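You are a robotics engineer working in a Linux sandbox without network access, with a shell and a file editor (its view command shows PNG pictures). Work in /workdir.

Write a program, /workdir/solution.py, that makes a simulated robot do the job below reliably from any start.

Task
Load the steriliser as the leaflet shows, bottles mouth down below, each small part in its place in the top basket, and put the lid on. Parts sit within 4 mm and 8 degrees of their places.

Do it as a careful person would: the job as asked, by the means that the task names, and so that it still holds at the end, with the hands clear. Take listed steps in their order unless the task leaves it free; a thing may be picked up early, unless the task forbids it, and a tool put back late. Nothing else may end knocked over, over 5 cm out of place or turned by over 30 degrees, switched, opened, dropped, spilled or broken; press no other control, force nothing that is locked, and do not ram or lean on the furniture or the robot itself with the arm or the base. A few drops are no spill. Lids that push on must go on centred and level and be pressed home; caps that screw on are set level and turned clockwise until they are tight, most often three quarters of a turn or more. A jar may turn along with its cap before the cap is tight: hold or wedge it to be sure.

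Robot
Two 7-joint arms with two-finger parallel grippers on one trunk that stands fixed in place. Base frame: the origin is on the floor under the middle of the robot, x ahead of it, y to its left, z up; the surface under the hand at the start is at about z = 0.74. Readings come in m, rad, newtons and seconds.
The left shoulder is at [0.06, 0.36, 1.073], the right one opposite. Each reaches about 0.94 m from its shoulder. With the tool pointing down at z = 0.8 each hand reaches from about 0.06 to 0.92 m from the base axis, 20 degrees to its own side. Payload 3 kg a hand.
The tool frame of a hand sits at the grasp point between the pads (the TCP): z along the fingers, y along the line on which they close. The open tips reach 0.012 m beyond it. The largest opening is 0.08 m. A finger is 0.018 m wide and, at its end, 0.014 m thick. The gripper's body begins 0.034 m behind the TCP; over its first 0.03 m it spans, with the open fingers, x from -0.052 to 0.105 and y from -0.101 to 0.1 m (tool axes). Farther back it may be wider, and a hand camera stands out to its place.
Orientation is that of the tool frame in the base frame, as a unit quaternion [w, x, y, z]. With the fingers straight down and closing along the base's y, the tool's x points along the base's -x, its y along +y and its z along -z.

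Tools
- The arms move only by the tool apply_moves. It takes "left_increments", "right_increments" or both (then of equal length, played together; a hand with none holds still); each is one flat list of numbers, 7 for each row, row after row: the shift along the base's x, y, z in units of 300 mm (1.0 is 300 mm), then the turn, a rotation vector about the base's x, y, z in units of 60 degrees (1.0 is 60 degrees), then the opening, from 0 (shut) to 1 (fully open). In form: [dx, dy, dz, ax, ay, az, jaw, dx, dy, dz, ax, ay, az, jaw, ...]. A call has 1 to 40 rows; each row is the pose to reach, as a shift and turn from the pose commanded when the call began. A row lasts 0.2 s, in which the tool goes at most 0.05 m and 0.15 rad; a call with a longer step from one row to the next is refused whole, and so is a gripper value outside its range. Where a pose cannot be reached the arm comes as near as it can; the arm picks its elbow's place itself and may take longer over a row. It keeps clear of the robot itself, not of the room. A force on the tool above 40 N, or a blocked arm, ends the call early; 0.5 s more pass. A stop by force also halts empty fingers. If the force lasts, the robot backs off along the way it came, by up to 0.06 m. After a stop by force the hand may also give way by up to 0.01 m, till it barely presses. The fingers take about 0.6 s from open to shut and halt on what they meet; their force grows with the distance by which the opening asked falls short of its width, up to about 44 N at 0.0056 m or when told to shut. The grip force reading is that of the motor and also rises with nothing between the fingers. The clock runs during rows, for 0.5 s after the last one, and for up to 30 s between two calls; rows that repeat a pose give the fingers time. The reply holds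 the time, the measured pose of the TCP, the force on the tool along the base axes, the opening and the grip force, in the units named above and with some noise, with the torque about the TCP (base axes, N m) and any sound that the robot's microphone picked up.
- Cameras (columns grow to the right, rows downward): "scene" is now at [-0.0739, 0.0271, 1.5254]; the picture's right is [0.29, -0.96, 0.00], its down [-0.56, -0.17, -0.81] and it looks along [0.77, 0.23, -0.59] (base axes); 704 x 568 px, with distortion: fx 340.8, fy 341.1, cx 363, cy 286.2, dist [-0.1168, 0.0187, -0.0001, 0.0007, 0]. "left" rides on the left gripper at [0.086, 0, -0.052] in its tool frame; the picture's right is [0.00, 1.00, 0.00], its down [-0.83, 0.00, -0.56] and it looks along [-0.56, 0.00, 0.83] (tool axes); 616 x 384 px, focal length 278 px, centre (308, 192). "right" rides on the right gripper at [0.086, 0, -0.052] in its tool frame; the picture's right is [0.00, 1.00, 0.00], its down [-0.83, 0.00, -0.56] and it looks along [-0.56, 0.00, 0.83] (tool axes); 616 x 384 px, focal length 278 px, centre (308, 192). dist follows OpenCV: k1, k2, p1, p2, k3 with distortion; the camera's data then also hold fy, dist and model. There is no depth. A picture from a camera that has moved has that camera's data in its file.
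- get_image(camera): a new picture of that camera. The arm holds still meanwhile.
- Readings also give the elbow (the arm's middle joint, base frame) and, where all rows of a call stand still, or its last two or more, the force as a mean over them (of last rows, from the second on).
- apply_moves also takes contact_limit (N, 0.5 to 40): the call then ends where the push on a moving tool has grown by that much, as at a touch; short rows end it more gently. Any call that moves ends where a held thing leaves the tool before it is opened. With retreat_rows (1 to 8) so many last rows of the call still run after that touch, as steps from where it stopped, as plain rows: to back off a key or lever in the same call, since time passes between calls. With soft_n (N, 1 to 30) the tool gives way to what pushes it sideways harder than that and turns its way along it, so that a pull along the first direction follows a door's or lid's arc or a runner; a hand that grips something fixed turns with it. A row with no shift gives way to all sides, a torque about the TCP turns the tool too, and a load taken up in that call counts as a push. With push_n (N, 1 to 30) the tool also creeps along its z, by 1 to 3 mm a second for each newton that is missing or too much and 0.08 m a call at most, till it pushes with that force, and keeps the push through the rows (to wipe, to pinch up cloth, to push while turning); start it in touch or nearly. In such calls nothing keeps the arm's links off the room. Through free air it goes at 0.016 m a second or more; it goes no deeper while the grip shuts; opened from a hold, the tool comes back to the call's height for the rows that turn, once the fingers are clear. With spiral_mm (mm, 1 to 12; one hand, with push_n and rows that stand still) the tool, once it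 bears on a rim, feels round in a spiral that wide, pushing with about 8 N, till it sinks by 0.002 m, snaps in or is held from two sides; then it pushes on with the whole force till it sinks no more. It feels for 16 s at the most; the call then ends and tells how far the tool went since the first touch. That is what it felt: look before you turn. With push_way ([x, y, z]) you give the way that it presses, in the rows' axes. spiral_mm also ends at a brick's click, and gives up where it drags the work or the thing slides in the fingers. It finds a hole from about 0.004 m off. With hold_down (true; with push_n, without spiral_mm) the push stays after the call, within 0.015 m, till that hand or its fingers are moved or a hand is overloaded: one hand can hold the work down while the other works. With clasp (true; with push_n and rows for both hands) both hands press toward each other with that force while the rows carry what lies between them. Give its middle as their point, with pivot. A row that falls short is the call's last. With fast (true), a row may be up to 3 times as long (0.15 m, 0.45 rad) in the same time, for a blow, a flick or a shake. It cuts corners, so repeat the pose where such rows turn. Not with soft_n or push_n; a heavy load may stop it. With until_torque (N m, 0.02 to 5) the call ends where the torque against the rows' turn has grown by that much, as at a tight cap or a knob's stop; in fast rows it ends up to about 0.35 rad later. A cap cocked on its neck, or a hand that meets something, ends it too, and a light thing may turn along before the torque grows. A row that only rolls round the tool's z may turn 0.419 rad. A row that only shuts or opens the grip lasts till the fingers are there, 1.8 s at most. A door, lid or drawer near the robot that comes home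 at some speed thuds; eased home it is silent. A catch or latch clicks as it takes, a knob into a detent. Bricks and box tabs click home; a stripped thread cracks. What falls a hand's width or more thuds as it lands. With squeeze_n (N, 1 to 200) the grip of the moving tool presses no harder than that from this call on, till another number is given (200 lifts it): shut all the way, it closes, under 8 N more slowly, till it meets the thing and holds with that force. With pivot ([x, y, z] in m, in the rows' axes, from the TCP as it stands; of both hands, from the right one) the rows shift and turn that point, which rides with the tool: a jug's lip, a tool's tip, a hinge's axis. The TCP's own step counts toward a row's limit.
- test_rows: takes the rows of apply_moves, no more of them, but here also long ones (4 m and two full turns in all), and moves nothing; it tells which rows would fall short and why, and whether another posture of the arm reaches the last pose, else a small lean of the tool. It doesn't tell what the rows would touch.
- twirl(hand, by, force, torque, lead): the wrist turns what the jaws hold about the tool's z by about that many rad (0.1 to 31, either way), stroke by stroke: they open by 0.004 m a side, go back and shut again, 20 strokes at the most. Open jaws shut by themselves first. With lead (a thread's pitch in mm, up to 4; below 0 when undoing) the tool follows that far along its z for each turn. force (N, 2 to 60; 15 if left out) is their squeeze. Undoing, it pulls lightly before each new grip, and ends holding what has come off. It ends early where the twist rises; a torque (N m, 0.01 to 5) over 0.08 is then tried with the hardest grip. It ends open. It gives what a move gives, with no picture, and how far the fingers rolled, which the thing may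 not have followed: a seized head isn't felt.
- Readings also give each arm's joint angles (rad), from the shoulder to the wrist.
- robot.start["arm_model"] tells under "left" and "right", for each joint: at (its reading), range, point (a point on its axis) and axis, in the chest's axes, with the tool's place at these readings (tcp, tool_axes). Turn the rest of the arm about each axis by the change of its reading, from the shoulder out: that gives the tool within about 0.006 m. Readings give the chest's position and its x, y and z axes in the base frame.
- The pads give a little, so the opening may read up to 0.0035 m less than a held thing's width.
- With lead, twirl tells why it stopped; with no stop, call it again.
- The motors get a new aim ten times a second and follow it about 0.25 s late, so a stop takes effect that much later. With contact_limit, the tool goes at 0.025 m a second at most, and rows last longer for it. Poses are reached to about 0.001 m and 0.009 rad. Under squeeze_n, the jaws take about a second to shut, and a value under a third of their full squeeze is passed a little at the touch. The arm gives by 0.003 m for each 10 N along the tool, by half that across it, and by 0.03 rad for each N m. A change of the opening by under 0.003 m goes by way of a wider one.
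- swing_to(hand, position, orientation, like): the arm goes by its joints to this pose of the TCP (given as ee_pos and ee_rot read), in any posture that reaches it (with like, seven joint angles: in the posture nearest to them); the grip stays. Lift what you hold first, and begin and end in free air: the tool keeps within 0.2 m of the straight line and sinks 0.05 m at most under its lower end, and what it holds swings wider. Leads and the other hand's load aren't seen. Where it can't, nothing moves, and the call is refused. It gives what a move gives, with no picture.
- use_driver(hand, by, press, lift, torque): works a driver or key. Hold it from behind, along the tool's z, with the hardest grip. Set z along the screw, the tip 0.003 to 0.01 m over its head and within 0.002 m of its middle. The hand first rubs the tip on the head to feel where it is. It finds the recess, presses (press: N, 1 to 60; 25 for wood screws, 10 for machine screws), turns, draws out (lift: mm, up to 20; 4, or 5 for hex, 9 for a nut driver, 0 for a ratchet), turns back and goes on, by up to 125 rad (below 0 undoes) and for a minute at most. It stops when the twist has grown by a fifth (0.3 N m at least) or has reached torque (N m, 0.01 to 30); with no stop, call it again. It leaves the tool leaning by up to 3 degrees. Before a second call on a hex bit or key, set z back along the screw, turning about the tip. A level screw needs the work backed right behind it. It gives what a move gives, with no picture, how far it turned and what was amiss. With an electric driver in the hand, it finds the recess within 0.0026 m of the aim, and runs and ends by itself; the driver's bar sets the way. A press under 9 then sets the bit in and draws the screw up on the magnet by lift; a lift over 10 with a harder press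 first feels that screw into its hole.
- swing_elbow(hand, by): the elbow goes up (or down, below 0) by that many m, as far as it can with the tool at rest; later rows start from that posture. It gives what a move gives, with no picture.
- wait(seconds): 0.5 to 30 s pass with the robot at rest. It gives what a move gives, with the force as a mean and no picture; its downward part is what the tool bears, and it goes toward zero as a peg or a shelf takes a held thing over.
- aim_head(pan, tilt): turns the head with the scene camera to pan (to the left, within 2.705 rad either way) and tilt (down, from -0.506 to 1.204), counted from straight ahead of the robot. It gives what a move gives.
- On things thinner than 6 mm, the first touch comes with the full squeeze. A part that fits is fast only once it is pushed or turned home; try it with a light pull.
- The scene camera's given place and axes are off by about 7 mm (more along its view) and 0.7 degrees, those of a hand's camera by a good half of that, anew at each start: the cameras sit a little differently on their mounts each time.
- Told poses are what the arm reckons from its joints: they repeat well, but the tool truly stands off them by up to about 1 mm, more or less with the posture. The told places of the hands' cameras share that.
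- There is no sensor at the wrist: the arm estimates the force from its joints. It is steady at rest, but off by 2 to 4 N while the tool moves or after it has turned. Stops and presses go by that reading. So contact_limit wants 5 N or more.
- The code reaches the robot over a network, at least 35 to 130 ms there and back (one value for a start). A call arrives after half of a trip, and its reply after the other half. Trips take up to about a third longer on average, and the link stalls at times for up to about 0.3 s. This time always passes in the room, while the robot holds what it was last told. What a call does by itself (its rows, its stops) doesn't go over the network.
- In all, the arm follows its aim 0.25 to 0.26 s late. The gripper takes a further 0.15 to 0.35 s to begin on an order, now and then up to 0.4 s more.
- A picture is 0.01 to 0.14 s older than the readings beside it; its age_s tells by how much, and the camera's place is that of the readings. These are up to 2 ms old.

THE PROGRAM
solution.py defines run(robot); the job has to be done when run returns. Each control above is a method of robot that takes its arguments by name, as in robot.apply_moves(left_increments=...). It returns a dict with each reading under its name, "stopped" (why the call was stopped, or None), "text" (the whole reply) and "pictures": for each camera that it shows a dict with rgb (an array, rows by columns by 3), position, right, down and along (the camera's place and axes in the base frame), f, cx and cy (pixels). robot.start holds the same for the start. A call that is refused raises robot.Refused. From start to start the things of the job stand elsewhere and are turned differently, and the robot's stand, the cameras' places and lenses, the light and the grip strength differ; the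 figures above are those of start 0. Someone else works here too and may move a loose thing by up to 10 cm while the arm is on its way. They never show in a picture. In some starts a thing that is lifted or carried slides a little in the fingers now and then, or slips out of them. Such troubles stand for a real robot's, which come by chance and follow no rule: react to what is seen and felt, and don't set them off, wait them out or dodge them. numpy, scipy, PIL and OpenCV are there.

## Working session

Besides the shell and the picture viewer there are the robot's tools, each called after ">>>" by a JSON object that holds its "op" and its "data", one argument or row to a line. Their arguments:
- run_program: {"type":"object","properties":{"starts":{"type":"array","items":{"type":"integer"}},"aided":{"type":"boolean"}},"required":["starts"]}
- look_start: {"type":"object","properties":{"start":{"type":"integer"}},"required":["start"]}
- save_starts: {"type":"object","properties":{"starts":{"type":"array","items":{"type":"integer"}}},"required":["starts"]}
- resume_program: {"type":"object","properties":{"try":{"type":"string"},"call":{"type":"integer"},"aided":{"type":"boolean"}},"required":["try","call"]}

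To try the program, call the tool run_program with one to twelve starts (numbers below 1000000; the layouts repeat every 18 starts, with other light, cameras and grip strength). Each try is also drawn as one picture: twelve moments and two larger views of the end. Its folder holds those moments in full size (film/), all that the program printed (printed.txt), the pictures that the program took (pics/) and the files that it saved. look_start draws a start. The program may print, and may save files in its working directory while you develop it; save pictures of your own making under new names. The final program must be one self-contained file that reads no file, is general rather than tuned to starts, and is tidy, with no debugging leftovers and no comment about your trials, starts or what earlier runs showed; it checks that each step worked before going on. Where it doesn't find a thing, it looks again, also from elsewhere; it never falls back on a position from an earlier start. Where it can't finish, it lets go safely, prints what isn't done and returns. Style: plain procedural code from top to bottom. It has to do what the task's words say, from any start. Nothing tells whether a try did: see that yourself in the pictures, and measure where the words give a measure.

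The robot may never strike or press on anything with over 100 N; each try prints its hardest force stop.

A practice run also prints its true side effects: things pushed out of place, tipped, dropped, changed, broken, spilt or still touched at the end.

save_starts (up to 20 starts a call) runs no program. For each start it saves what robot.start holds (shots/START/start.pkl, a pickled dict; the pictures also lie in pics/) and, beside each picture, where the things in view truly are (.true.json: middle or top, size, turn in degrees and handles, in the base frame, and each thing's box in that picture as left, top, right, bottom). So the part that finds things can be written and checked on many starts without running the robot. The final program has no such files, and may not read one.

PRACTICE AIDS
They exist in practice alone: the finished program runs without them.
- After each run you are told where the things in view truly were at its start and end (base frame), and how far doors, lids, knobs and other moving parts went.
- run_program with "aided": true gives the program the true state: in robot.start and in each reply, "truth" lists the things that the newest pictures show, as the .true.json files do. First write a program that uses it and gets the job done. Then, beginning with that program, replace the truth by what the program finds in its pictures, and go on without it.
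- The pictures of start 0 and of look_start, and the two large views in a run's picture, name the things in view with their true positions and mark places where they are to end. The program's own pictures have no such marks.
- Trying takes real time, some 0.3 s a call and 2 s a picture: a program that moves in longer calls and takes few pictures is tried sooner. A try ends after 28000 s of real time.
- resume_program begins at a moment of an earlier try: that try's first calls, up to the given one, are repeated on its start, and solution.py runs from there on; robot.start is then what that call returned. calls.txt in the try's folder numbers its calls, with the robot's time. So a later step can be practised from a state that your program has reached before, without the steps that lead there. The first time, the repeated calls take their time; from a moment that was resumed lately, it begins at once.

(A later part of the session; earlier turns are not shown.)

```bash
cd /workdir && ls && ls runs && wc -l src/*.py dev/*.py && cat src/a_shapes.py src/b_hand.py
```

```text
build.sh
dev
pics
runs
shots
solution.py
src
start0
002_start0
003_start0
004_start0
005_start0
006_start0
007_start0
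007_start2
007_start5
007_start7
   203 src/a_shapes.py
    63 src/b_hand.py
   201 src/c_vision.py
   185 src/d_motion.py
   333 src/e_job.py
    28 src/z_dev.py
   973 dev/built.py
    20 dev/colstat.py
    42 dev/explore_head.py
    29 dev/fake.py
    21 dev/fit2.py
    38 dev/fit3.py
    34 dev/fit4.py
    23 dev/fit_basket.py
    21 dev/layouts.py
    23 dev/lib.py
    43 dev/mod.py
    15 dev/mont.py
    23 dev/rect.py
    38 dev/replay.py
   106 dev/shapefit.py
    43 dev/sift_cal.py
    26 dev/t1.py
    12 dev/t2.py
     8 dev/t3.py
  2551 total
"""Loads the steriliser in the leaflet's order: bottles, basket, rings, teats, soothers, hoods, lid.

Lengths are in millimetres and angles in degrees. A hand's pose is (x, y, z, yaw, tilt): its fingers always close
along a level line, and the tilt leans the hand about that line. Things are found by fitting their known shapes
to the pictures of the hand cameras.
"""
from itertools import product
from types import SimpleNamespace

import cv2
import numpy as np
from scipy.spatial.transform import Rotation

TABLE = 740.0
UP = np.array([0.0, 0.0, 1.0])


class GiveUp(Exception):
    """The job cannot be finished; the message says why."""


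# ---------------------------------------------------------------------------------------------------- shapes

def turn(axes, angles):
    return Rotation.from_euler(axes, angles, degrees=True).as_matrix()


def unit(vectors):
    return vectors / np.maximum(np.linalg.norm(vectors, axis=-1, keepdims=True), 1e-9)


def wrap(angle, period=360):
    return (angle + period / 2) % period - period / 2


def mirrored(u, v):
    return sorted({(a * u, b * v) for a in (-1, 1) for b in (-1, 1)})


def circuit(core, radius, spacing):
    """Points round the rectangle with half sides `core`, and the outward direction at each."""
    corners = np.array([(1, 1), (-1, 1), (-1, -1), (1, -1)]) * core
    spine, angles = [], []
    for quarter, (a, b) in enumerate(zip(corners, np.roll(corners, -1, 0))):
        arc, side = int(1.6 * radius / spacing) + 3, int(np.linalg.norm(b - a) / spacing)
        spine += [a] * arc + list(np.linspace(a, b, side, endpoint=False))
        angles += list(quarter + np.arange(arc) / arc) + [quarter + 1] * side
    angles = np.array(angles) * np.pi / 2
    return np.array(spine), np.c_[np.cos(angles), np.sin(angles)]


def solid(colour, profile, at=(0, 0), core=(0, 0), creases=()):
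    """A closed profile of (radius, height) corners swept round a point, or round the rectangle `core`.

    `creases` numbers the corners that show as an edge even where both of their sides are in view.
    """
    corners, core = np.array(profile, float), np.array(core, float)
    pieces = [np.linspace(a, b, int(np.linalg.norm(b - a) / 2.5) + 1, endpoint=False)
              for a, b in zip(corners, np.roll(corners, -1, 0))]
    nodes = np.concatenate(pieces)
    step = np.roll(nodes, -1, 0) - nodes
    normal = unit(step[:, ::-1] * (1, -1))
    convex = ((np.roll(normal, 1, 0) * step).sum(1) < -1e-6) & (nodes[:, 0] > 0)
    crease = np.isin(np.arange(len(nodes)), np.cumsum([0] + [len(piece) for piece in pieces])[list(creases)])
    radius = corners[:, 0].max()
    low, high = np.r_[at - core - radius, corners[:, 1].min()], np.r_[at + core + radius, corners[:, 1].max()]

    section = np.zeros((int(4 * (high[2] - low[2])) + 2, int(4 * radius) + 3), np.uint8)
    cv2.fillPoly(section, [np.round(4 * (corners - (0, low[2]))).astype(np.int32)], 1)

    spine, out = circuit(core, radius, 2)
    skin = [np.c_[at + spine + r * out, np.full(len(out), z)] for r, z in nodes if r > 0]
    flat = np.mgrid[-core[0]:core[0] + 1:2, -core[1]:core[1] + 1:2].reshape(2, -1).T + at
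    skin += [np.c_[flat, np.full(len(flat), z)] for r, z in corners if r == 0]

    spine, out = circuit(core, radius, 3)
    return SimpleNamespace(colour=colour, at=np.array(at), core=core, nodes=nodes, step=step, normal=normal,
                           convex=convex, crease=crease, spine=spine + at, out=out, low=low, high=high,
                           section=section > 0, skin=np.concatenate(skin))


def pegs(colour, profile, places, creases=()):
    return [solid(colour, profile, at, creases=creases) for at in places]


TRAY = (118, 73)
SHAPES = {
    'mat': [solid('blue', [(0, 0), (12, 0), (14, 3), (13.5, 9.5), (11, 9.5), (10, 4), (0, 4)], core=(135.5, 150)),
            *pegs(None, [(0, 4), (10.6, 4), (10.6, 26), (5, 46), (0, 46)], [(u, 128) for u in (-108, -36, 36, 108)]),
            *pegs(None, [(8, 4), (10, 4), (10, 31), (8, 31)], [(-108, -128), (-36, -128)])],
    'leaflet': [solid('white', [(0, -3), (1, -3), (1, 0), (0, 0)], at=(0, 148), core=(209, 148))],
    'base': [solid('white', [(0, 0), (20.5, 0), (22, 2), (22, 150.5), (22, 156), (19, 156), (19, 150.5), (19, 45.5),
                             (0, 45.5)], core=TRAY, creases=[3, 6]),
             *pegs('green', [(0, 45.5), (11.6, 45.5), (11.6, 67), (5.5, 90), (0, 90)], mirrored(72, 40))],
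    'basket': [solid('green', [(0, 0), (15, 0), (18, 5.5), (22, 5.5), (22, 30), (19, 30), (19, 7), (15, 3.6),
                               (0, 3.6)], core=TRAY, creases=[4, 5]),
               solid('white', [(0, 3.6), (9, 3.6), (9, 48), (10.65, 48), (10.65, 54), (0, 54)]),
               *pegs('white', [(0, 3.6), (16.3, 3.6), (16.3, 7), (11.5, 14), (0, 14)], mirrored(104, 56), [3]),
               *pegs('tan', [(0, 3.6), (6.5, 3.6), (6.5, 4.8), (3.9, 9.8), (0, 9.8)], mirrored(52, 56)),
               *pegs('tan', [(0, 3.6), (10.1, 3.6), (10.1, 11), (8.25, 25.7), (0, 25.7)],
                     mirrored(52, 0) + mirrored(0, 56), [3]),
               *pegs('pink', [(7.9, 3.6), (9.7, 3.6), (9.7, 27.4), (7.9, 27.4)], mirrored(104, 0))],
    'lid': [solid('white', [(19, 4.7), (22, 4.7), (22, 9.7), (19, 9.7)], core=TRAY),
            solid('clear', [(0, 0), (18, 0), (20, 36), (17, 39.5), (0, 39.5)], core=TRAY),
            solid('green', [(0, 39.5), (15.7, 39.5), (14.3, 48), (14.3, 56), (16.1, 58), (16.1, 63), (0, 63)])],
    'bottle': [solid('white', [(0, 0), (16.4, 0), (17, 15), (22.5, 27), (24, 33), (24, 97), (22.8, 99.2), (20.5, 100),
                               (0, 100)]),
               solid('orange', [(0, 34), (24.1, 34), (24.1, 46), (0, 46)], creases=[2])],
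    'ring': [solid('orange', [(17, 0), (20.9, 0), (21, 11.2), (18.6, 12), (18.6, 19.2), (17.8, 20.2), (11.6, 20.2),
                              (11.6, 16.5), (17, 16.5)], creases=[6])],
    'teat': [solid('tan', [(0, 0), (14.8, 0), (15.8, 1.2), (15.6, 2.8), (11.6, 2.8), (11.4, 13.7), (8.1, 19), (5.4, 23),
                           (5.1, 28), (5.7, 33), (4.2, 36.8), (0, 38.2)])],
    'soother': [solid('pink', [(0, 26), (17, 26), (17.7, 27), (17.7, 29), (17, 30), (7.6, 30), (7.6, 41), (6.4, 42),
                               (0, 42)]),
                solid('tan', [(0, 0), (4, 2), (6.3, 6), (6.4, 10), (4.6, 16), (4.6, 26), (0, 26)])],
    'hood': [solid('white', [(0, 0), (20.65, 0), (20, 20), (17.7, 32), (15.6, 38), (12.6, 41), (0, 42.5)])],
}
PARTS = {'bottle': 4, 'ring': 4, 'teat': 4, 'soother': 2, 'hood': 4}    # the round things, and how many there are
SKINS = {kind: np.concatenate([s.skin for s in solids]) for kind, solids in SHAPES.items()}


def new_thing(kind, pos, rot):
    """`on` is the thing that it rests on and moves with; `hand` is the hand that holds it."""
    return SimpleNamespace(kind=kind, pos=np.array(pos, float), rot=rot, on=None, hand=None)


def heading(thing):
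    return np.degrees(np.arctan2(thing.rot[1, 0], thing.rot[0, 0]))


def pierced(shape, starts, ways, nearest):
    """Which rays, counted from `nearest` along their way, pass through the solid."""
    safe = np.where(abs(ways) < 1e-6, 1e-6, ways)
    a, b = (shape.low - starts) / safe, (shape.high - starts) / safe
    enter, leave = np.maximum(np.minimum(a, b).max(1), nearest), np.maximum(a, b).min(1)
    hit = enter < leave
    if hit.any():
        along = np.linspace(enter[hit], leave[hit], int((leave - enter)[hit].max() / 2) + 3)
        points = starts[hit] + along[..., None] * ways[hit]
        radius = np.linalg.norm(np.maximum(abs(points[..., :2] - shape.at) - shape.core, 0), axis=-1)
        row = np.clip(4 * (points[..., 2] - shape.low[2]), 0, shape.section.shape[0] - 1).astype(int)
        column = np.minimum(4 * radius, shape.section.shape[1] - 1).astype(int)
        hit[hit] = shape.section[row, column].any(0)
    return hit


def solid_edges(shape, eye):
    """Points of the solid that show as edges from `eye`, their directions, and the surface normals there."""
    nodes, step, normal, spine, out = shape.nodes, shape.step, shape.normal, shape.spine, shape.out

    def swept(planar, outward):
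        return np.c_[planar[:, :1] * outward, planar[:, 1]]

    radial = ((eye[:2] - spine) * out).sum(1)
    facing = normal[:, :1] * (radial - nodes[:, :1]) + normal[:, 1:] * (eye[2] - nodes[:, 1:])
    front, front_before = facing > 0, np.roll(facing > 0, 1, 0)

    j, k = np.nonzero((front != front_before) & shape.convex[:, None] | front & front_before & shape.crease[:, None])
    rims = (np.c_[spine[k], np.zeros(len(k))] + swept(nodes[j], out[k]),
            np.c_[-out[k, 1], out[k, 0], np.zeros(len(k))], swept(normal[j] + normal[j - 1], out[k]))

    j, k = np.nonzero((front != np.roll(front, 1, 1)) & (normal[:, :1] > 0.05))
    share = (facing[j, k] / (facing[j, k] - facing[j, k - 1]))[:, None]
    between = unit(out[k] * (1 - share) + out[k - 1] * share)
    flanks = (np.c_[spine[k], np.zeros(len(k))] + swept(nodes[j] + step[j] / 2, between),
              swept(step[j], between), swept(normal[j], between))
    return [np.concatenate(pair) for pair in zip(rims, flanks)]


def hidden(points, eye, things):
    """Which points lie behind an opaque solid, as seen from `eye`."""
    ways, behind = unit(eye - points), np.zeros(len(points), bool)
    for thing in things:
        starts, local_ways = (points - thing.pos) @ thing.rot, ways @ thing.rot
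        for shape in SHAPES[thing.kind]:
            if shape.colour != 'clear':
                behind |= pierced(shape, starts, local_ways, 2.0)
    return behind


def outline(thing, eye, others=()):
    """A table, in the thing's frame, of those of its edge points that can be seen from `eye` past the others.

    `across` is square to the edge and to the line of sight; `border` marks where it leaves the solid's colour.
    """
    local_eye = (eye - thing.pos) @ thing.rot
    tables = []
    for shape in SHAPES[thing.kind]:
        if shape.colour in (None, 'clear'):
            continue
        points, directions, normals = solid_edges(shape, local_eye)
        sight = unit(local_eye - points)
        across = unit(np.cross(directions, sight))
        across *= np.sign((across * normals).sum(1, keepdims=True))
        table = np.zeros(len(points), [('point', float, 3), ('across', float, 3), ('normal', float, 3),
                                       ('border', bool), ('colour', 'U6')])
        table['point'], table['across'], table['normal'], table['colour'] = points, across, unit(normals), shape.colour
        table['border'] = ~pierced(shape, points + 1.2 * across, sight, -np.inf)
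        tables.append(table)
    table = np.concatenate(tables)
    lifted = table['point'] + 0.3 * table['normal'] + 0.6 * table['across']
    return table[~hidden(thing.pos + lifted @ thing.rot.T, eye, [thing, *others])]


# -------------------------------------------------------------------------------------------------- the hands

SHOULDERS = {'left': np.array([60.0, 360, 1073]), 'right': np.array([60.0, -360, 1073])}
YAW_RANGE = {'left': (-195, 100), 'right': (-100, 195)}    # counted from the line between shoulder and hand
ARM_LENGTH = 708.0                                         # from the shoulder to the wrist joint
WIDEST = 80.0


def tool_axes(poses):
    poses = np.asarray(poses, float)
    return turn('yz', poses[..., [4, 3]]) * (-1, 1, -1)


def hexahedron(bottom, top):
    """The corners of a block that runs between two (x0, x1, y0, y1, z) rectangles."""
    return np.array([[[(x, y, face[4]) for y in face[2:4]] for x in face[:2]] for face in (bottom, top)], float)


def surface(block, spacing):
    """Points on the faces of a block."""
    for axis in range(3):
        a, b = block.take(0, axis), block.take(1, axis)
        block = np.linspace(a, b, int(np.linalg.norm(b - a, axis=-1).max() / spacing) + 2, axis=axis)
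    inner = np.zeros(block.shape[:3], bool)
    inner[1:-1, 1:-1, 1:-1] = True
    return block[~inner]


def fingers(opening):
    tip = hexahedron((-9, 9, 0, 14, 11.5), (-9, 9, 0, 14, -6))
    link = hexahedron((-9, 9, 7, 14, -6), (-10.5, 10.5, 16, 27, -28))
    return [(block + (0, opening / 2, 0)) * (1, side, 1) for block in (tip, link) for side in (-1, 1)]


# Palm, the box behind it, camera, camera arm and wrist, each a few millimetres larger than it is.
HAND_BODY = np.concatenate([
    surface(hexahedron((-22, 22, -106, 106, -31), (-33, 33, -106, 106, -115)), 7),
    surface(hexahedron((-56, -25, -20, 20, -41), (-56, -25, -20, 20, -85)), 7),
    surface(hexahedron((72, 98, -19, 19, -45), (90, 116, -19, 19, -75)), 7),
    surface(hexahedron((60, 100, -10, 10, -66), (25, 60, -10, 10, -100)), 7),
    [(50 * np.cos(a), 50 * np.sin(a), z) for a in np.arange(20) * np.pi / 10 for z in range(-295, -100, 20)]])


def hand_points(opening):
    return np.concatenate([HAND_BODY] + [surface(block, 5) for block in fingers(opening)])


def wrists(hand, poses):
    """Where the wrist joint is for each pose."""
    along = tool_axes(poses)[..., 2]
    flange = poses[:, :3] - 207 * along
    back = SHOULDERS[hand] - flange
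    return flange + 88 * unit(back - along * (back * along).sum(1, keepdims=True))


def strain(hand, poses):
    """How far the wrist is inside the arm's reach; below zero where a pose cannot be taken."""
    arm = wrists(hand, poses) - SHOULDERS[hand]
    yaw = poses[:, 3] - np.degrees(np.arctan2(poses[:, 1] - SHOULDERS[hand][1], poses[:, 0] - SHOULDERS[hand][0]))
    length = np.linalg.norm(arm, axis=1)
    return np.min([ARM_LENGTH - length, length - 280, yaw - YAW_RANGE[hand][0], YAW_RANGE[hand][1] - yaw], axis=0)
```

```bash
cd /workdir && cat src/c_vision.py
```

```text
# ----------------------------------------------------------------------------------------------------- vision

# Each colour is a stretch in the plane (log red/green, log blue/green), from pale to deep.
COLOURS = {'white': ((0, 0), (-0.04, 0.03)), 'green': ((-0.2, -0.09), (-0.55, -0.24)),
           'blue': ((-0.3, 0.25), (-0.95, 0.52)), 'pink': ((0.28, 0.11), (0.7, 0.28)),
           'orange': ((0.42, -0.5), (0.72, -1.3)), 'tan': ((0.17, -0.3), (0.3, -0.68))}

# How freely a fit may shift (x, y, z) and turn (x, y, z) a thing.
ON_TABLE = np.array([20, 20, 0, 0, 0, 10.0])
STANDING = np.array([10, 10, 0.7, 0.3, 0.3, 5.0])
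LOOSE = np.array([10, 10, 4, 8, 8, 8.0])
IN_FINGERS = np.array([6, 0.8, 6, 2, 10, 2.0])
MOUNT_ERROR = np.array([4, 4, 4, 0.5, 0.5, 0.5])


def chroma(rgb):
    logs = np.log(rgb + 6)
    return logs[..., [0, 2]] - logs[..., 1:2]


def colour_cast(rgb):
    """The tint that the camera and the light give to grey things."""
    tints = chroma(cv2.blur(rgb.astype(np.float32), (5, 5)))[rgb.min(2) > 70]
    cast = np.zeros(2)
    for radius in (0.2, 0.15, 0.1):
        cast = np.median(tints[np.linalg.norm(tints - cast, axis=1) < radius], axis=0)
    return cast


def new_picture(job, hand, shot, tool, opening):
    smooth = cv2.GaussianBlur(shot['rgb'].astype(np.float32), (0, 0), 0.7)
    tints = (chroma(smooth) - job.cast[hand]).astype(np.float32)
    mismatch = {}
    for colour, ends in COLOURS.items():
        pale, deep = np.array(ends, np.float32)
        share = np.clip((tints - pale) @ (deep - pale) / ((deep - pale) ** 2).sum(), 0, 1)
        mismatch[colour] = np.linalg.norm(tints - pale - share[..., None] * (deep - pale), axis=-1)
    axes = Rotation.from_matrix(np.array([shot['right'], shot['down'], shot['along']]).T).as_matrix()
    return SimpleNamespace(hand=hand, smooth=smooth, light=np.log(smooth.mean(2) + 6), mismatch=mismatch, told=(1000 * np.array(shot['position']), axes),
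                           f=shot['f'], centre=np.array([shot['cx'], shot['cy']]), tool=tool, opening=opening)


def aim(job, picture):
    """Sets the picture's viewpoint by the camera's true mount, and marks what the fingers leave free."""
    (position, axes), mount = picture.told, job.mount[picture.hand]
    picture.eye = position + axes @ mount[:3]
    picture.axes = axes @ Rotation.from_rotvec(mount[3:], degrees=True).as_matrix()
    free = np.zeros(picture.smooth.shape[:2], np.uint8)
    free[3:-3, 3:-3] = 1
    for block in fingers(picture.opening):
        corners = project(picture, picture.tool[0] + block.reshape(-1, 3) @ picture.tool[1].T)
        hull = cv2.convexHull(corners.astype(np.int32))
        cv2.fillConvexPoly(free, hull, 0)
        cv2.polylines(free, [hull], True, 0, 7)
    picture.free = free > 0
    return picture


def project(picture, points):
    seen = (points - picture.eye) @ picture.axes
    return picture.f * seen[..., :2] / np.maximum(seen[..., 2:], 1) + picture.centre


def pixel(image, spots):
    columns = np.clip(spots[..., 0] + 0.5, 0, image.shape[1] - 1).astype(np.int32)
    rows = np.clip(spots[..., 1] + 0.5, 0, image.shape[0] - 1).astype(np.int32)
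    return image[rows, columns]


def contrast(picture, colour, inner, outer):
    """From 0 to 1: how clearly the inner spots have the colour and the outer spots do not."""
    inside, outside = pixel(picture.mismatch[colour], inner), pixel(picture.mismatch[colour], outer)
    shading = np.minimum(abs(pixel(picture.light, inner) - pixel(picture.light, outer)) / 0.25, 0.6)
    return np.exp(-(inside / 0.25) ** 2) * np.clip((outside - inside) / 0.1 + shading, 0, 1)


def visible_edges(job, thing, picture):
    edges = outline(thing, picture.eye, [other for other in job.things if other is not thing])
    return edges[pixel(picture.free, project(picture, thing.pos + edges['point'] @ thing.rot.T))]


def match(thing, pictures, edges, shifts, blur):
    """For each shift of the thing, from 0 to 1: how well the colours along its outline agree with the pictures."""
    totals, counts = {}, {}
    for picture, table in zip(pictures, edges):
        for colour in np.unique(table['colour'][table['border']]):
            rows = table[table['border'] & (table['colour'] == colour)]
            rows = rows[::len(rows) // 60 + 1]
            points = thing.pos + rows['point'] @ thing.rot.T + shifts[:, None]
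            across = blur * rows['across'] @ thing.rot.T
            inner, outer = project(picture, points - across), project(picture, points + across)
            seen = pixel(picture.free, outer) & pixel(picture.free, inner)
            totals[colour] = totals.get(colour, 0) + (seen * contrast(picture, colour, inner, outer)).sum(1)
            counts[colour] = counts.get(colour, 0) + seen.sum(1)
    weights = {colour: np.minimum(count, 15) for colour, count in counts.items()}
    score = sum(weights[colour] * totals[colour] / (counts[colour] + 4) for colour in counts)
    return score / (sum(weights.values()) + 1e-6) + np.zeros(len(shifts))


def agreement(job, thing, pictures):
    """How well the thing shows where it is believed to be, and how many points of its border are in view."""
    edges = [visible_edges(job, thing, picture) for picture in pictures]
    return match(thing, pictures, edges, np.zeros((1, 3)), 1.5)[0], sum(table['border'].sum() for table in edges)


def grid(half, step, axes=((1, 0, 0), (0, 1, 0))):
    ticks = step * np.arange(-(half // step), half // step + 1)
    return np.array(list(product(ticks, ticks)), float) @ np.array(axes, float)


def best_shift(thing, pictures, shifts, blur):
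    """The score and the place of the thing at the best of these shifts."""
    scores = match(thing, pictures, [outline(thing, picture.eye) for picture in pictures], shifts, blur)
    return scores.max(), new_thing(thing.kind, thing.pos + shifts[scores.argmax()], thing.rot)


def edge_offsets(picture, edges, spots, normals, reach):
    """How many pixels along its normal the picture's edge lies from each spot; NaN where there is none."""
    ticks = np.arange(-reach - 1, reach + 1.01, 0.25)
    line = spots[:, None] + normals[:, None] * ticks[:, None]
    sideways = normals[:, None, ::-1] * (1, -1)
    profile = sum(cv2.remap(picture.smooth, (line + side * sideways).astype(np.float32), None, cv2.INTER_LINEAR)
                  for side in (-1, 0, 1)) / 3
    change = profile[:, 4:] - profile[:, :-4]
    strength = np.linalg.norm(change - 0.5 * change.mean(-1, keepdims=True), axis=-1)
    before, here, after, ticks, line = strength[:, :-2], strength[:, 1:-1], strength[:, 2:], ticks[3:-3], line[:, 3:-3]
    merit = np.sqrt(here) * (here >= before) * (here > after) * (here > 3) * np.exp(-0.5 * (ticks / reach) ** 2)
    for colour in np.unique(edges['colour'][edges['border']]):
        rows = edges['border'] & (edges['colour'] == colour)
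        gap = 1.5 * normals[rows, None]
        merit[rows] *= 0.4 + contrast(picture, colour, line[rows] - gap, line[rows] + gap)
    best = np.arange(len(spots)), merit.argmax(1)
    fraction = (before[best] - after[best]) / np.minimum(before[best] - 2 * here[best] + after[best], -1e-6) / 8
    return np.where(merit[best] > 0, ticks[best[1]] + fraction, np.nan)


def edge_equations(thing, picture, edges, reach):
    """The measured edge points, their offsets, the offsets' change for a shift of the point, and their noise."""
    points = thing.pos + edges['point'] @ thing.rot.T
    spots = project(picture, points)
    normals = unit(project(picture, points + 0.1 * edges['across'] @ thing.rot.T) - spots)
    offsets = edge_offsets(picture, edges, spots, normals, reach)
    scale = picture.f / ((points - picture.eye) @ picture.axes[:, 2])
    slopes = np.c_[normals, -(normals * (spots - picture.centre)).sum(1) / picture.f] @ picture.axes.T * scale[:, None]
    found = np.isfinite(offsets)
    return points[found], offsets[found], slopes[found], np.hypot(0.3, 0.25 * scale[found])


def twist_slopes(points, slopes, pivot, axes):
    return np.c_[slopes @ axes, np.radians(np.cross(points - pivot, slopes)) @ axes]


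def fit(job, things, pictures, freedom, reaches=(4, 2.5, 2), frame=None, calibrate=False):
    """Moves the things, and with `calibrate` the camera's mount, until their edges lie on those of the pictures.

    `frame` is the pivot and the axes that `freedom` refers to; by default each thing's foot and the room's axes.
    """
    hand = pictures[0].hand
    edges = [[visible_edges(job, thing, picture) for picture in pictures] for thing in things]
    starts = [(thing.pos, thing.rot, *(frame or (thing.pos, np.eye(3)))) for thing in things]
    give = np.r_[np.tile(freedom, len(things)), MOUNT_ERROR * calibrate]
    mount, state = job.mount[hand], np.zeros(len(give))
    for reach in reaches:
        blocks = []
        for (n, thing), (m, picture) in product(enumerate(things), enumerate(pictures)):
            if len(edges[n][m]):
                points, offsets, slopes, noise = edge_equations(thing, picture, edges[n][m], reach)
                block = np.zeros((len(points), len(give)))
                block[:, 6 * n:6 * n + 6] = twist_slopes(points, slopes, *starts[n][2:])
                block[:, -6:] = -twist_slopes(points, slopes, picture.eye, picture.axes)
                blocks.append((block * give, offsets, noise, 1 / (noise * np.sqrt(1 + len(points) / 40))))
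        if not blocks:
            return
        matrix, offsets, noise, trust = (np.concatenate(column) for column in zip(*blocks))
        step = np.zeros(len(give))
        for width in (reach / 2, reach / 4, reach / 5, reach / 6):
            weights = trust ** 2 / (1 + ((offsets - matrix @ step) / np.hypot(width, noise)) ** 2) ** 2
            step = np.linalg.solve(matrix.T * weights @ matrix + np.eye(len(give)), matrix.T @ (weights * offsets) - state)
        state += step
        changes = (state * give).reshape(-1, 6)
        for thing, change, (pos, rot, pivot, axes) in zip(things, changes, starts):
            spin = axes @ change[3:]
            if thing.kind in PARTS:
                spin -= rot[:, 2] * (spin @ rot[:, 2])
            spin = Rotation.from_rotvec(spin, degrees=True).as_matrix()
            relocate(job, thing, pivot + spin @ (pos - pivot) + axes @ change[:3], spin @ rot)
        if calibrate:
            job.mount[hand] = mount + changes[-1]
            for picture in pictures:
                aim(job, picture)


def relocate(job, thing, pos, rot):
    """Changes where the thing is believed to be, along with all that rests on it."""
    spin = rot @ thing.rot.T
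    for other in job.things:
        if other.on is thing:
            relocate(job, other, pos + spin @ (other.pos - thing.pos), spin @ other.rot)
    thing.pos, thing.rot = pos, rot
```

```bash
cd /workdir && cat src/d_motion.py
```

```text
# ---------------------------------------------------------------------------------------------------- clearance

MAP_CORNER, MAP_SIZE, CELL = np.array([100.0, -900.0]), (520, 900), 2.0
WALL_X = 1035
SILL_X, SILL_Z = 800, 1085    # the window sill overhangs the table behind the steriliser and to its left


def height_map(job, margin, without=()):
    """The height of whatever stands within `margin` of each cell of the table."""
    heights = np.full(MAP_SIZE, TABLE, np.float32)
    for thing in job.things:
        if thing.hand is None and all(thing is not other for other in without):
            points = thing.pos + SKINS[thing.kind] @ thing.rot.T
            np.maximum.at(heights, cells(points), points[:, 2].astype(np.float32))
    width = 2 * round(margin / CELL) + 1
    return cv2.dilate(heights, cv2.getStructuringElement(cv2.MORPH_ELLIPSE, (width, width)))


def cells(points):
    return tuple(np.clip((points[..., i] - MAP_CORNER[i]) / CELL, 0, MAP_SIZE[i] - 1).astype(np.int32) for i in (0, 1))


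def in_room(hand, poses, points):
    """Where these points of the tool, and the underside of the wrist joint, are at each pose."""
    placed = poses[:, None, :3] + points @ tool_axes(poses).transpose(0, 2, 1)
    return np.concatenate([placed, wrists(hand, poses)[:, None] + grid(40, 20) - 62 * UP], axis=1)


def gaps(hand, poses, points, heights):
    """How far the tool could sink from each pose before it touched something."""
    placed = in_room(hand, poses, points)
    return (placed[..., 2] - heights[cells(placed)]).min(1)


def attainable(job, hand, poses):
    """Which poses the arm can take without meeting the wall or the window sill."""
    placed = in_room(hand, poses, HAND_BODY[::3])
    x, y, z = placed.transpose(2, 0, 1)
    blocked = (x > WALL_X) | (x > SILL_X) & (z > SILL_Z) & (y > job.sill_end)
    return (strain(hand, poses) >= 0) & ~blocked.any(1)


def load_points(job, hand):
    """Points of the thing in this hand, in the tool's frame."""
    if job.held[hand] is None:
        return np.zeros((0, 3))
    thing, pos, rot = job.held[hand]
    skin = SKINS[thing.kind]
    return pos + skin[np.unique(np.round(skin / 7), axis=0, return_index=True)[1]] @ rot.T


def subdivide(corners, length, angle):
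    """Poses along the straight legs between the corners, at most `length` and `angle` apart."""
    legs = [corners[:1]]
    for a, b in zip(corners, corners[1:]):
        count = int(max(np.linalg.norm(b[:3] - a[:3]) / length, np.linalg.norm(b[3:5] - a[3:5]) / angle)) + 1
        legs.append(np.linspace(a, b, count + 1)[1:])
    return np.concatenate(legs)


def taut(heights):
    """The indices at which a string drawn over these heights rests on them."""
    rests = []
    for i, z in enumerate(heights):
        while len(rests) > 1 and ((heights[rests[-1]] - heights[rests[-2]]) * (i - rests[-2])
                                  <= (z - heights[rests[-2]]) * (rests[-1] - rests[-2])):
            rests.pop()
        rests.append(i)
    return rests


def route(job, hand, goal, opening):
    """Poses that lead up, over whatever is in the way, and down to the goal; None if there is no such way."""
    start = job.pose[hand]
    points = np.concatenate([hand_points(opening), hand_points(job.width[hand]), load_points(job, hand)])
    for margin in (14, 4):
        heights = height_map(job, margin)
        for x in (np.inf, 720, 600, 480):
            corners = np.array([start, start, goal, goal])
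            corners[1:3, 0] = np.minimum(corners[1:3, 0], x)
            path = subdivide(corners, 8, 3)
            needed = path[:, 2] - gaps(hand, path, points, heights) + 4 + margin
            needed[[0, -1]] = np.maximum(needed[[0, -1]], (start[2], goal[2]))
            rests = taut(needed)
            path[:, 2] = np.interp(np.arange(len(path)), rests, needed[rests])
            if attainable(job, hand, path[1:]).all():
                return np.concatenate([path, [goal]])
    return None


# ------------------------------------------------------------------------------------------------------- moving

def take_readings(job, reply):
    for hand in SHOULDERS:
        axes = Rotation.from_quat(np.roll(reply[hand + '_ee_rot'], -1)).as_matrix()
        job.tool[hand] = pos, axes = 1000 * np.array(reply[hand + '_ee_pos']), axes
        job.width[hand] = 1000 * reply[hand + '_grip_width']
        if job.held[hand] is not None:
            thing, offset, rot = job.held[hand]
            relocate(job, thing, pos + axes @ offset, axes @ rot)


def adopt_reading(job, hand):
    """Takes the measured pose for the commanded one, as the robot does after a stop."""
    job.commanded[hand] = pos, axes = job.tool[hand]
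    yaw = np.degrees(np.arctan2(-axes[0, 1], axes[1, 1]))
    yaw = job.pose[hand][3] + wrap(yaw - job.pose[hand][3])
    job.pose[hand] = np.r_[pos, yaw, np.degrees(np.arctan2(axes[2, 0], -axes[2, 2]))]


def thinned(path):
    """As few of the poses as keep to the path's corners and to the longest step of a row."""
    keep = [0]
    for i in range(2, len(path)):
        step, chord = path[i] - path[keep[-1]], np.linspace(path[keep[-1]], path[i], i - keep[-1] + 1)
        bend = np.linalg.norm(np.cross(path[keep[-1]:i, :3] - chord[0, :3], unit(step[:3])), axis=1).max()
        if np.linalg.norm(step[:3]) > 44 or np.linalg.norm(step[3:5]) > 7.5 or bend > 2:
            keep.append(i - 1)
    return path[keep + [-1]]


def move(job, hand, poses, opening=None, **options):
    """Runs the hand through the poses and sets its opening from the second on. Tells whether it got to the end."""
    poses = np.array(poses, float)
    first = subdivide(np.array([job.pose[hand], poses[0]]), 35, 6)[1:]
    rest = thinned(subdivide(poses, 15, 3))[1:] if len(poses) > 1 else poses[:0]
    path = np.concatenate([first, poses[:1], rest, poses[-1:]])
    jaws = np.full(len(path), job.jaw[hand])
    if opening is not None:
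        jaws[len(first):] = np.clip(opening, 0, WIDEST)
    while len(path):
        count = min(40, 1 + int((np.cumsum(np.linalg.norm(np.diff(path[:, 3:], axis=0), axis=1)) < 160).sum()))
        part, axes = path[:count], tool_axes(path[:count])
        pos, rot = job.commanded[hand]
        rows = np.c_[(part[:, :3] - pos) / 300, Rotation.from_matrix(axes @ rot.T).as_rotvec(degrees=True) / 60,
                     jaws[:count] / WIDEST]
        reply = job.robot.apply_moves(**{hand + '_increments': rows.ravel().tolist()}, **options)
        take_readings(job, reply)
        job.jaw[hand] = jaws[count - 1]
        if reply['stopped'] or np.linalg.norm(job.tool[hand][0] - part[-1, :3]) > 6:
            job.pose[hand] = part[np.linalg.norm(part[:, :3] - job.tool[hand][0], axis=1).argmin()]
            adopt_reading(job, hand)
            return False
        job.pose[hand], job.commanded[hand] = part[-1], (part[-1, :3], axes[-1])
        path, jaws = path[count:], jaws[count:]
    return True


def set_jaws(job, hand, opening, **options):
    job.jaw[hand] = float(np.clip(opening, 0, WIDEST))
    rows = [0, 0, 0, 0, 0, 0, job.jaw[hand] / WIDEST] * 2
    reply = job.robot.apply_moves(**{hand + '_increments': rows}, **options)
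    take_readings(job, reply)
    if reply['stopped']:
        adopt_reading(job, hand)


def travel(job, hand, goal, opening=None):
    path = route(job, hand, np.array(goal, float), job.width[hand] if opening is None else opening)
    return path is not None and move(job, hand, path, opening)


def raised(pose, height):
    return pose + (0, 0, height, 0, 0)


def photograph(job, hand):
    shot = job.robot.get_image(camera=hand)['pictures'][hand]
    return aim(job, new_picture(job, hand, shot, job.tool[hand], job.width[hand]))


def view(job, hand, target, yaw, distance=320, slant=22):
    """A picture of the target with the empty hand turned to about this yaw; None if the hand cannot get there."""
    options = np.array(list(product((0, -20, 20, -45, 45), (0, 12, -12, 24), (0, 50, -50))), float)
    options = options[np.argsort(abs(options) @ (1, 1.5, 0.3), kind='stable')] + (yaw, slant, distance)
    poses = np.c_[np.zeros((len(options), 3)), options[:, 0], 28 - options[:, 1]]
    sight = tool_axes(poses) @ (-np.sin(np.radians(28 + 12)), 0, np.cos(np.radians(28 + 12)))
    poses[:, :3] = target - options[:, 2:] * sight - tool_axes(poses) @ (86, 0, -52)
    free = attainable(job, hand, poses) & (gaps(hand, poses, hand_points(WIDEST), height_map(job, 30)) > 30)
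    for pose in poses[free][:3]:
        if travel(job, hand, pose, WIDEST):
            return photograph(job, hand)
    return None
```

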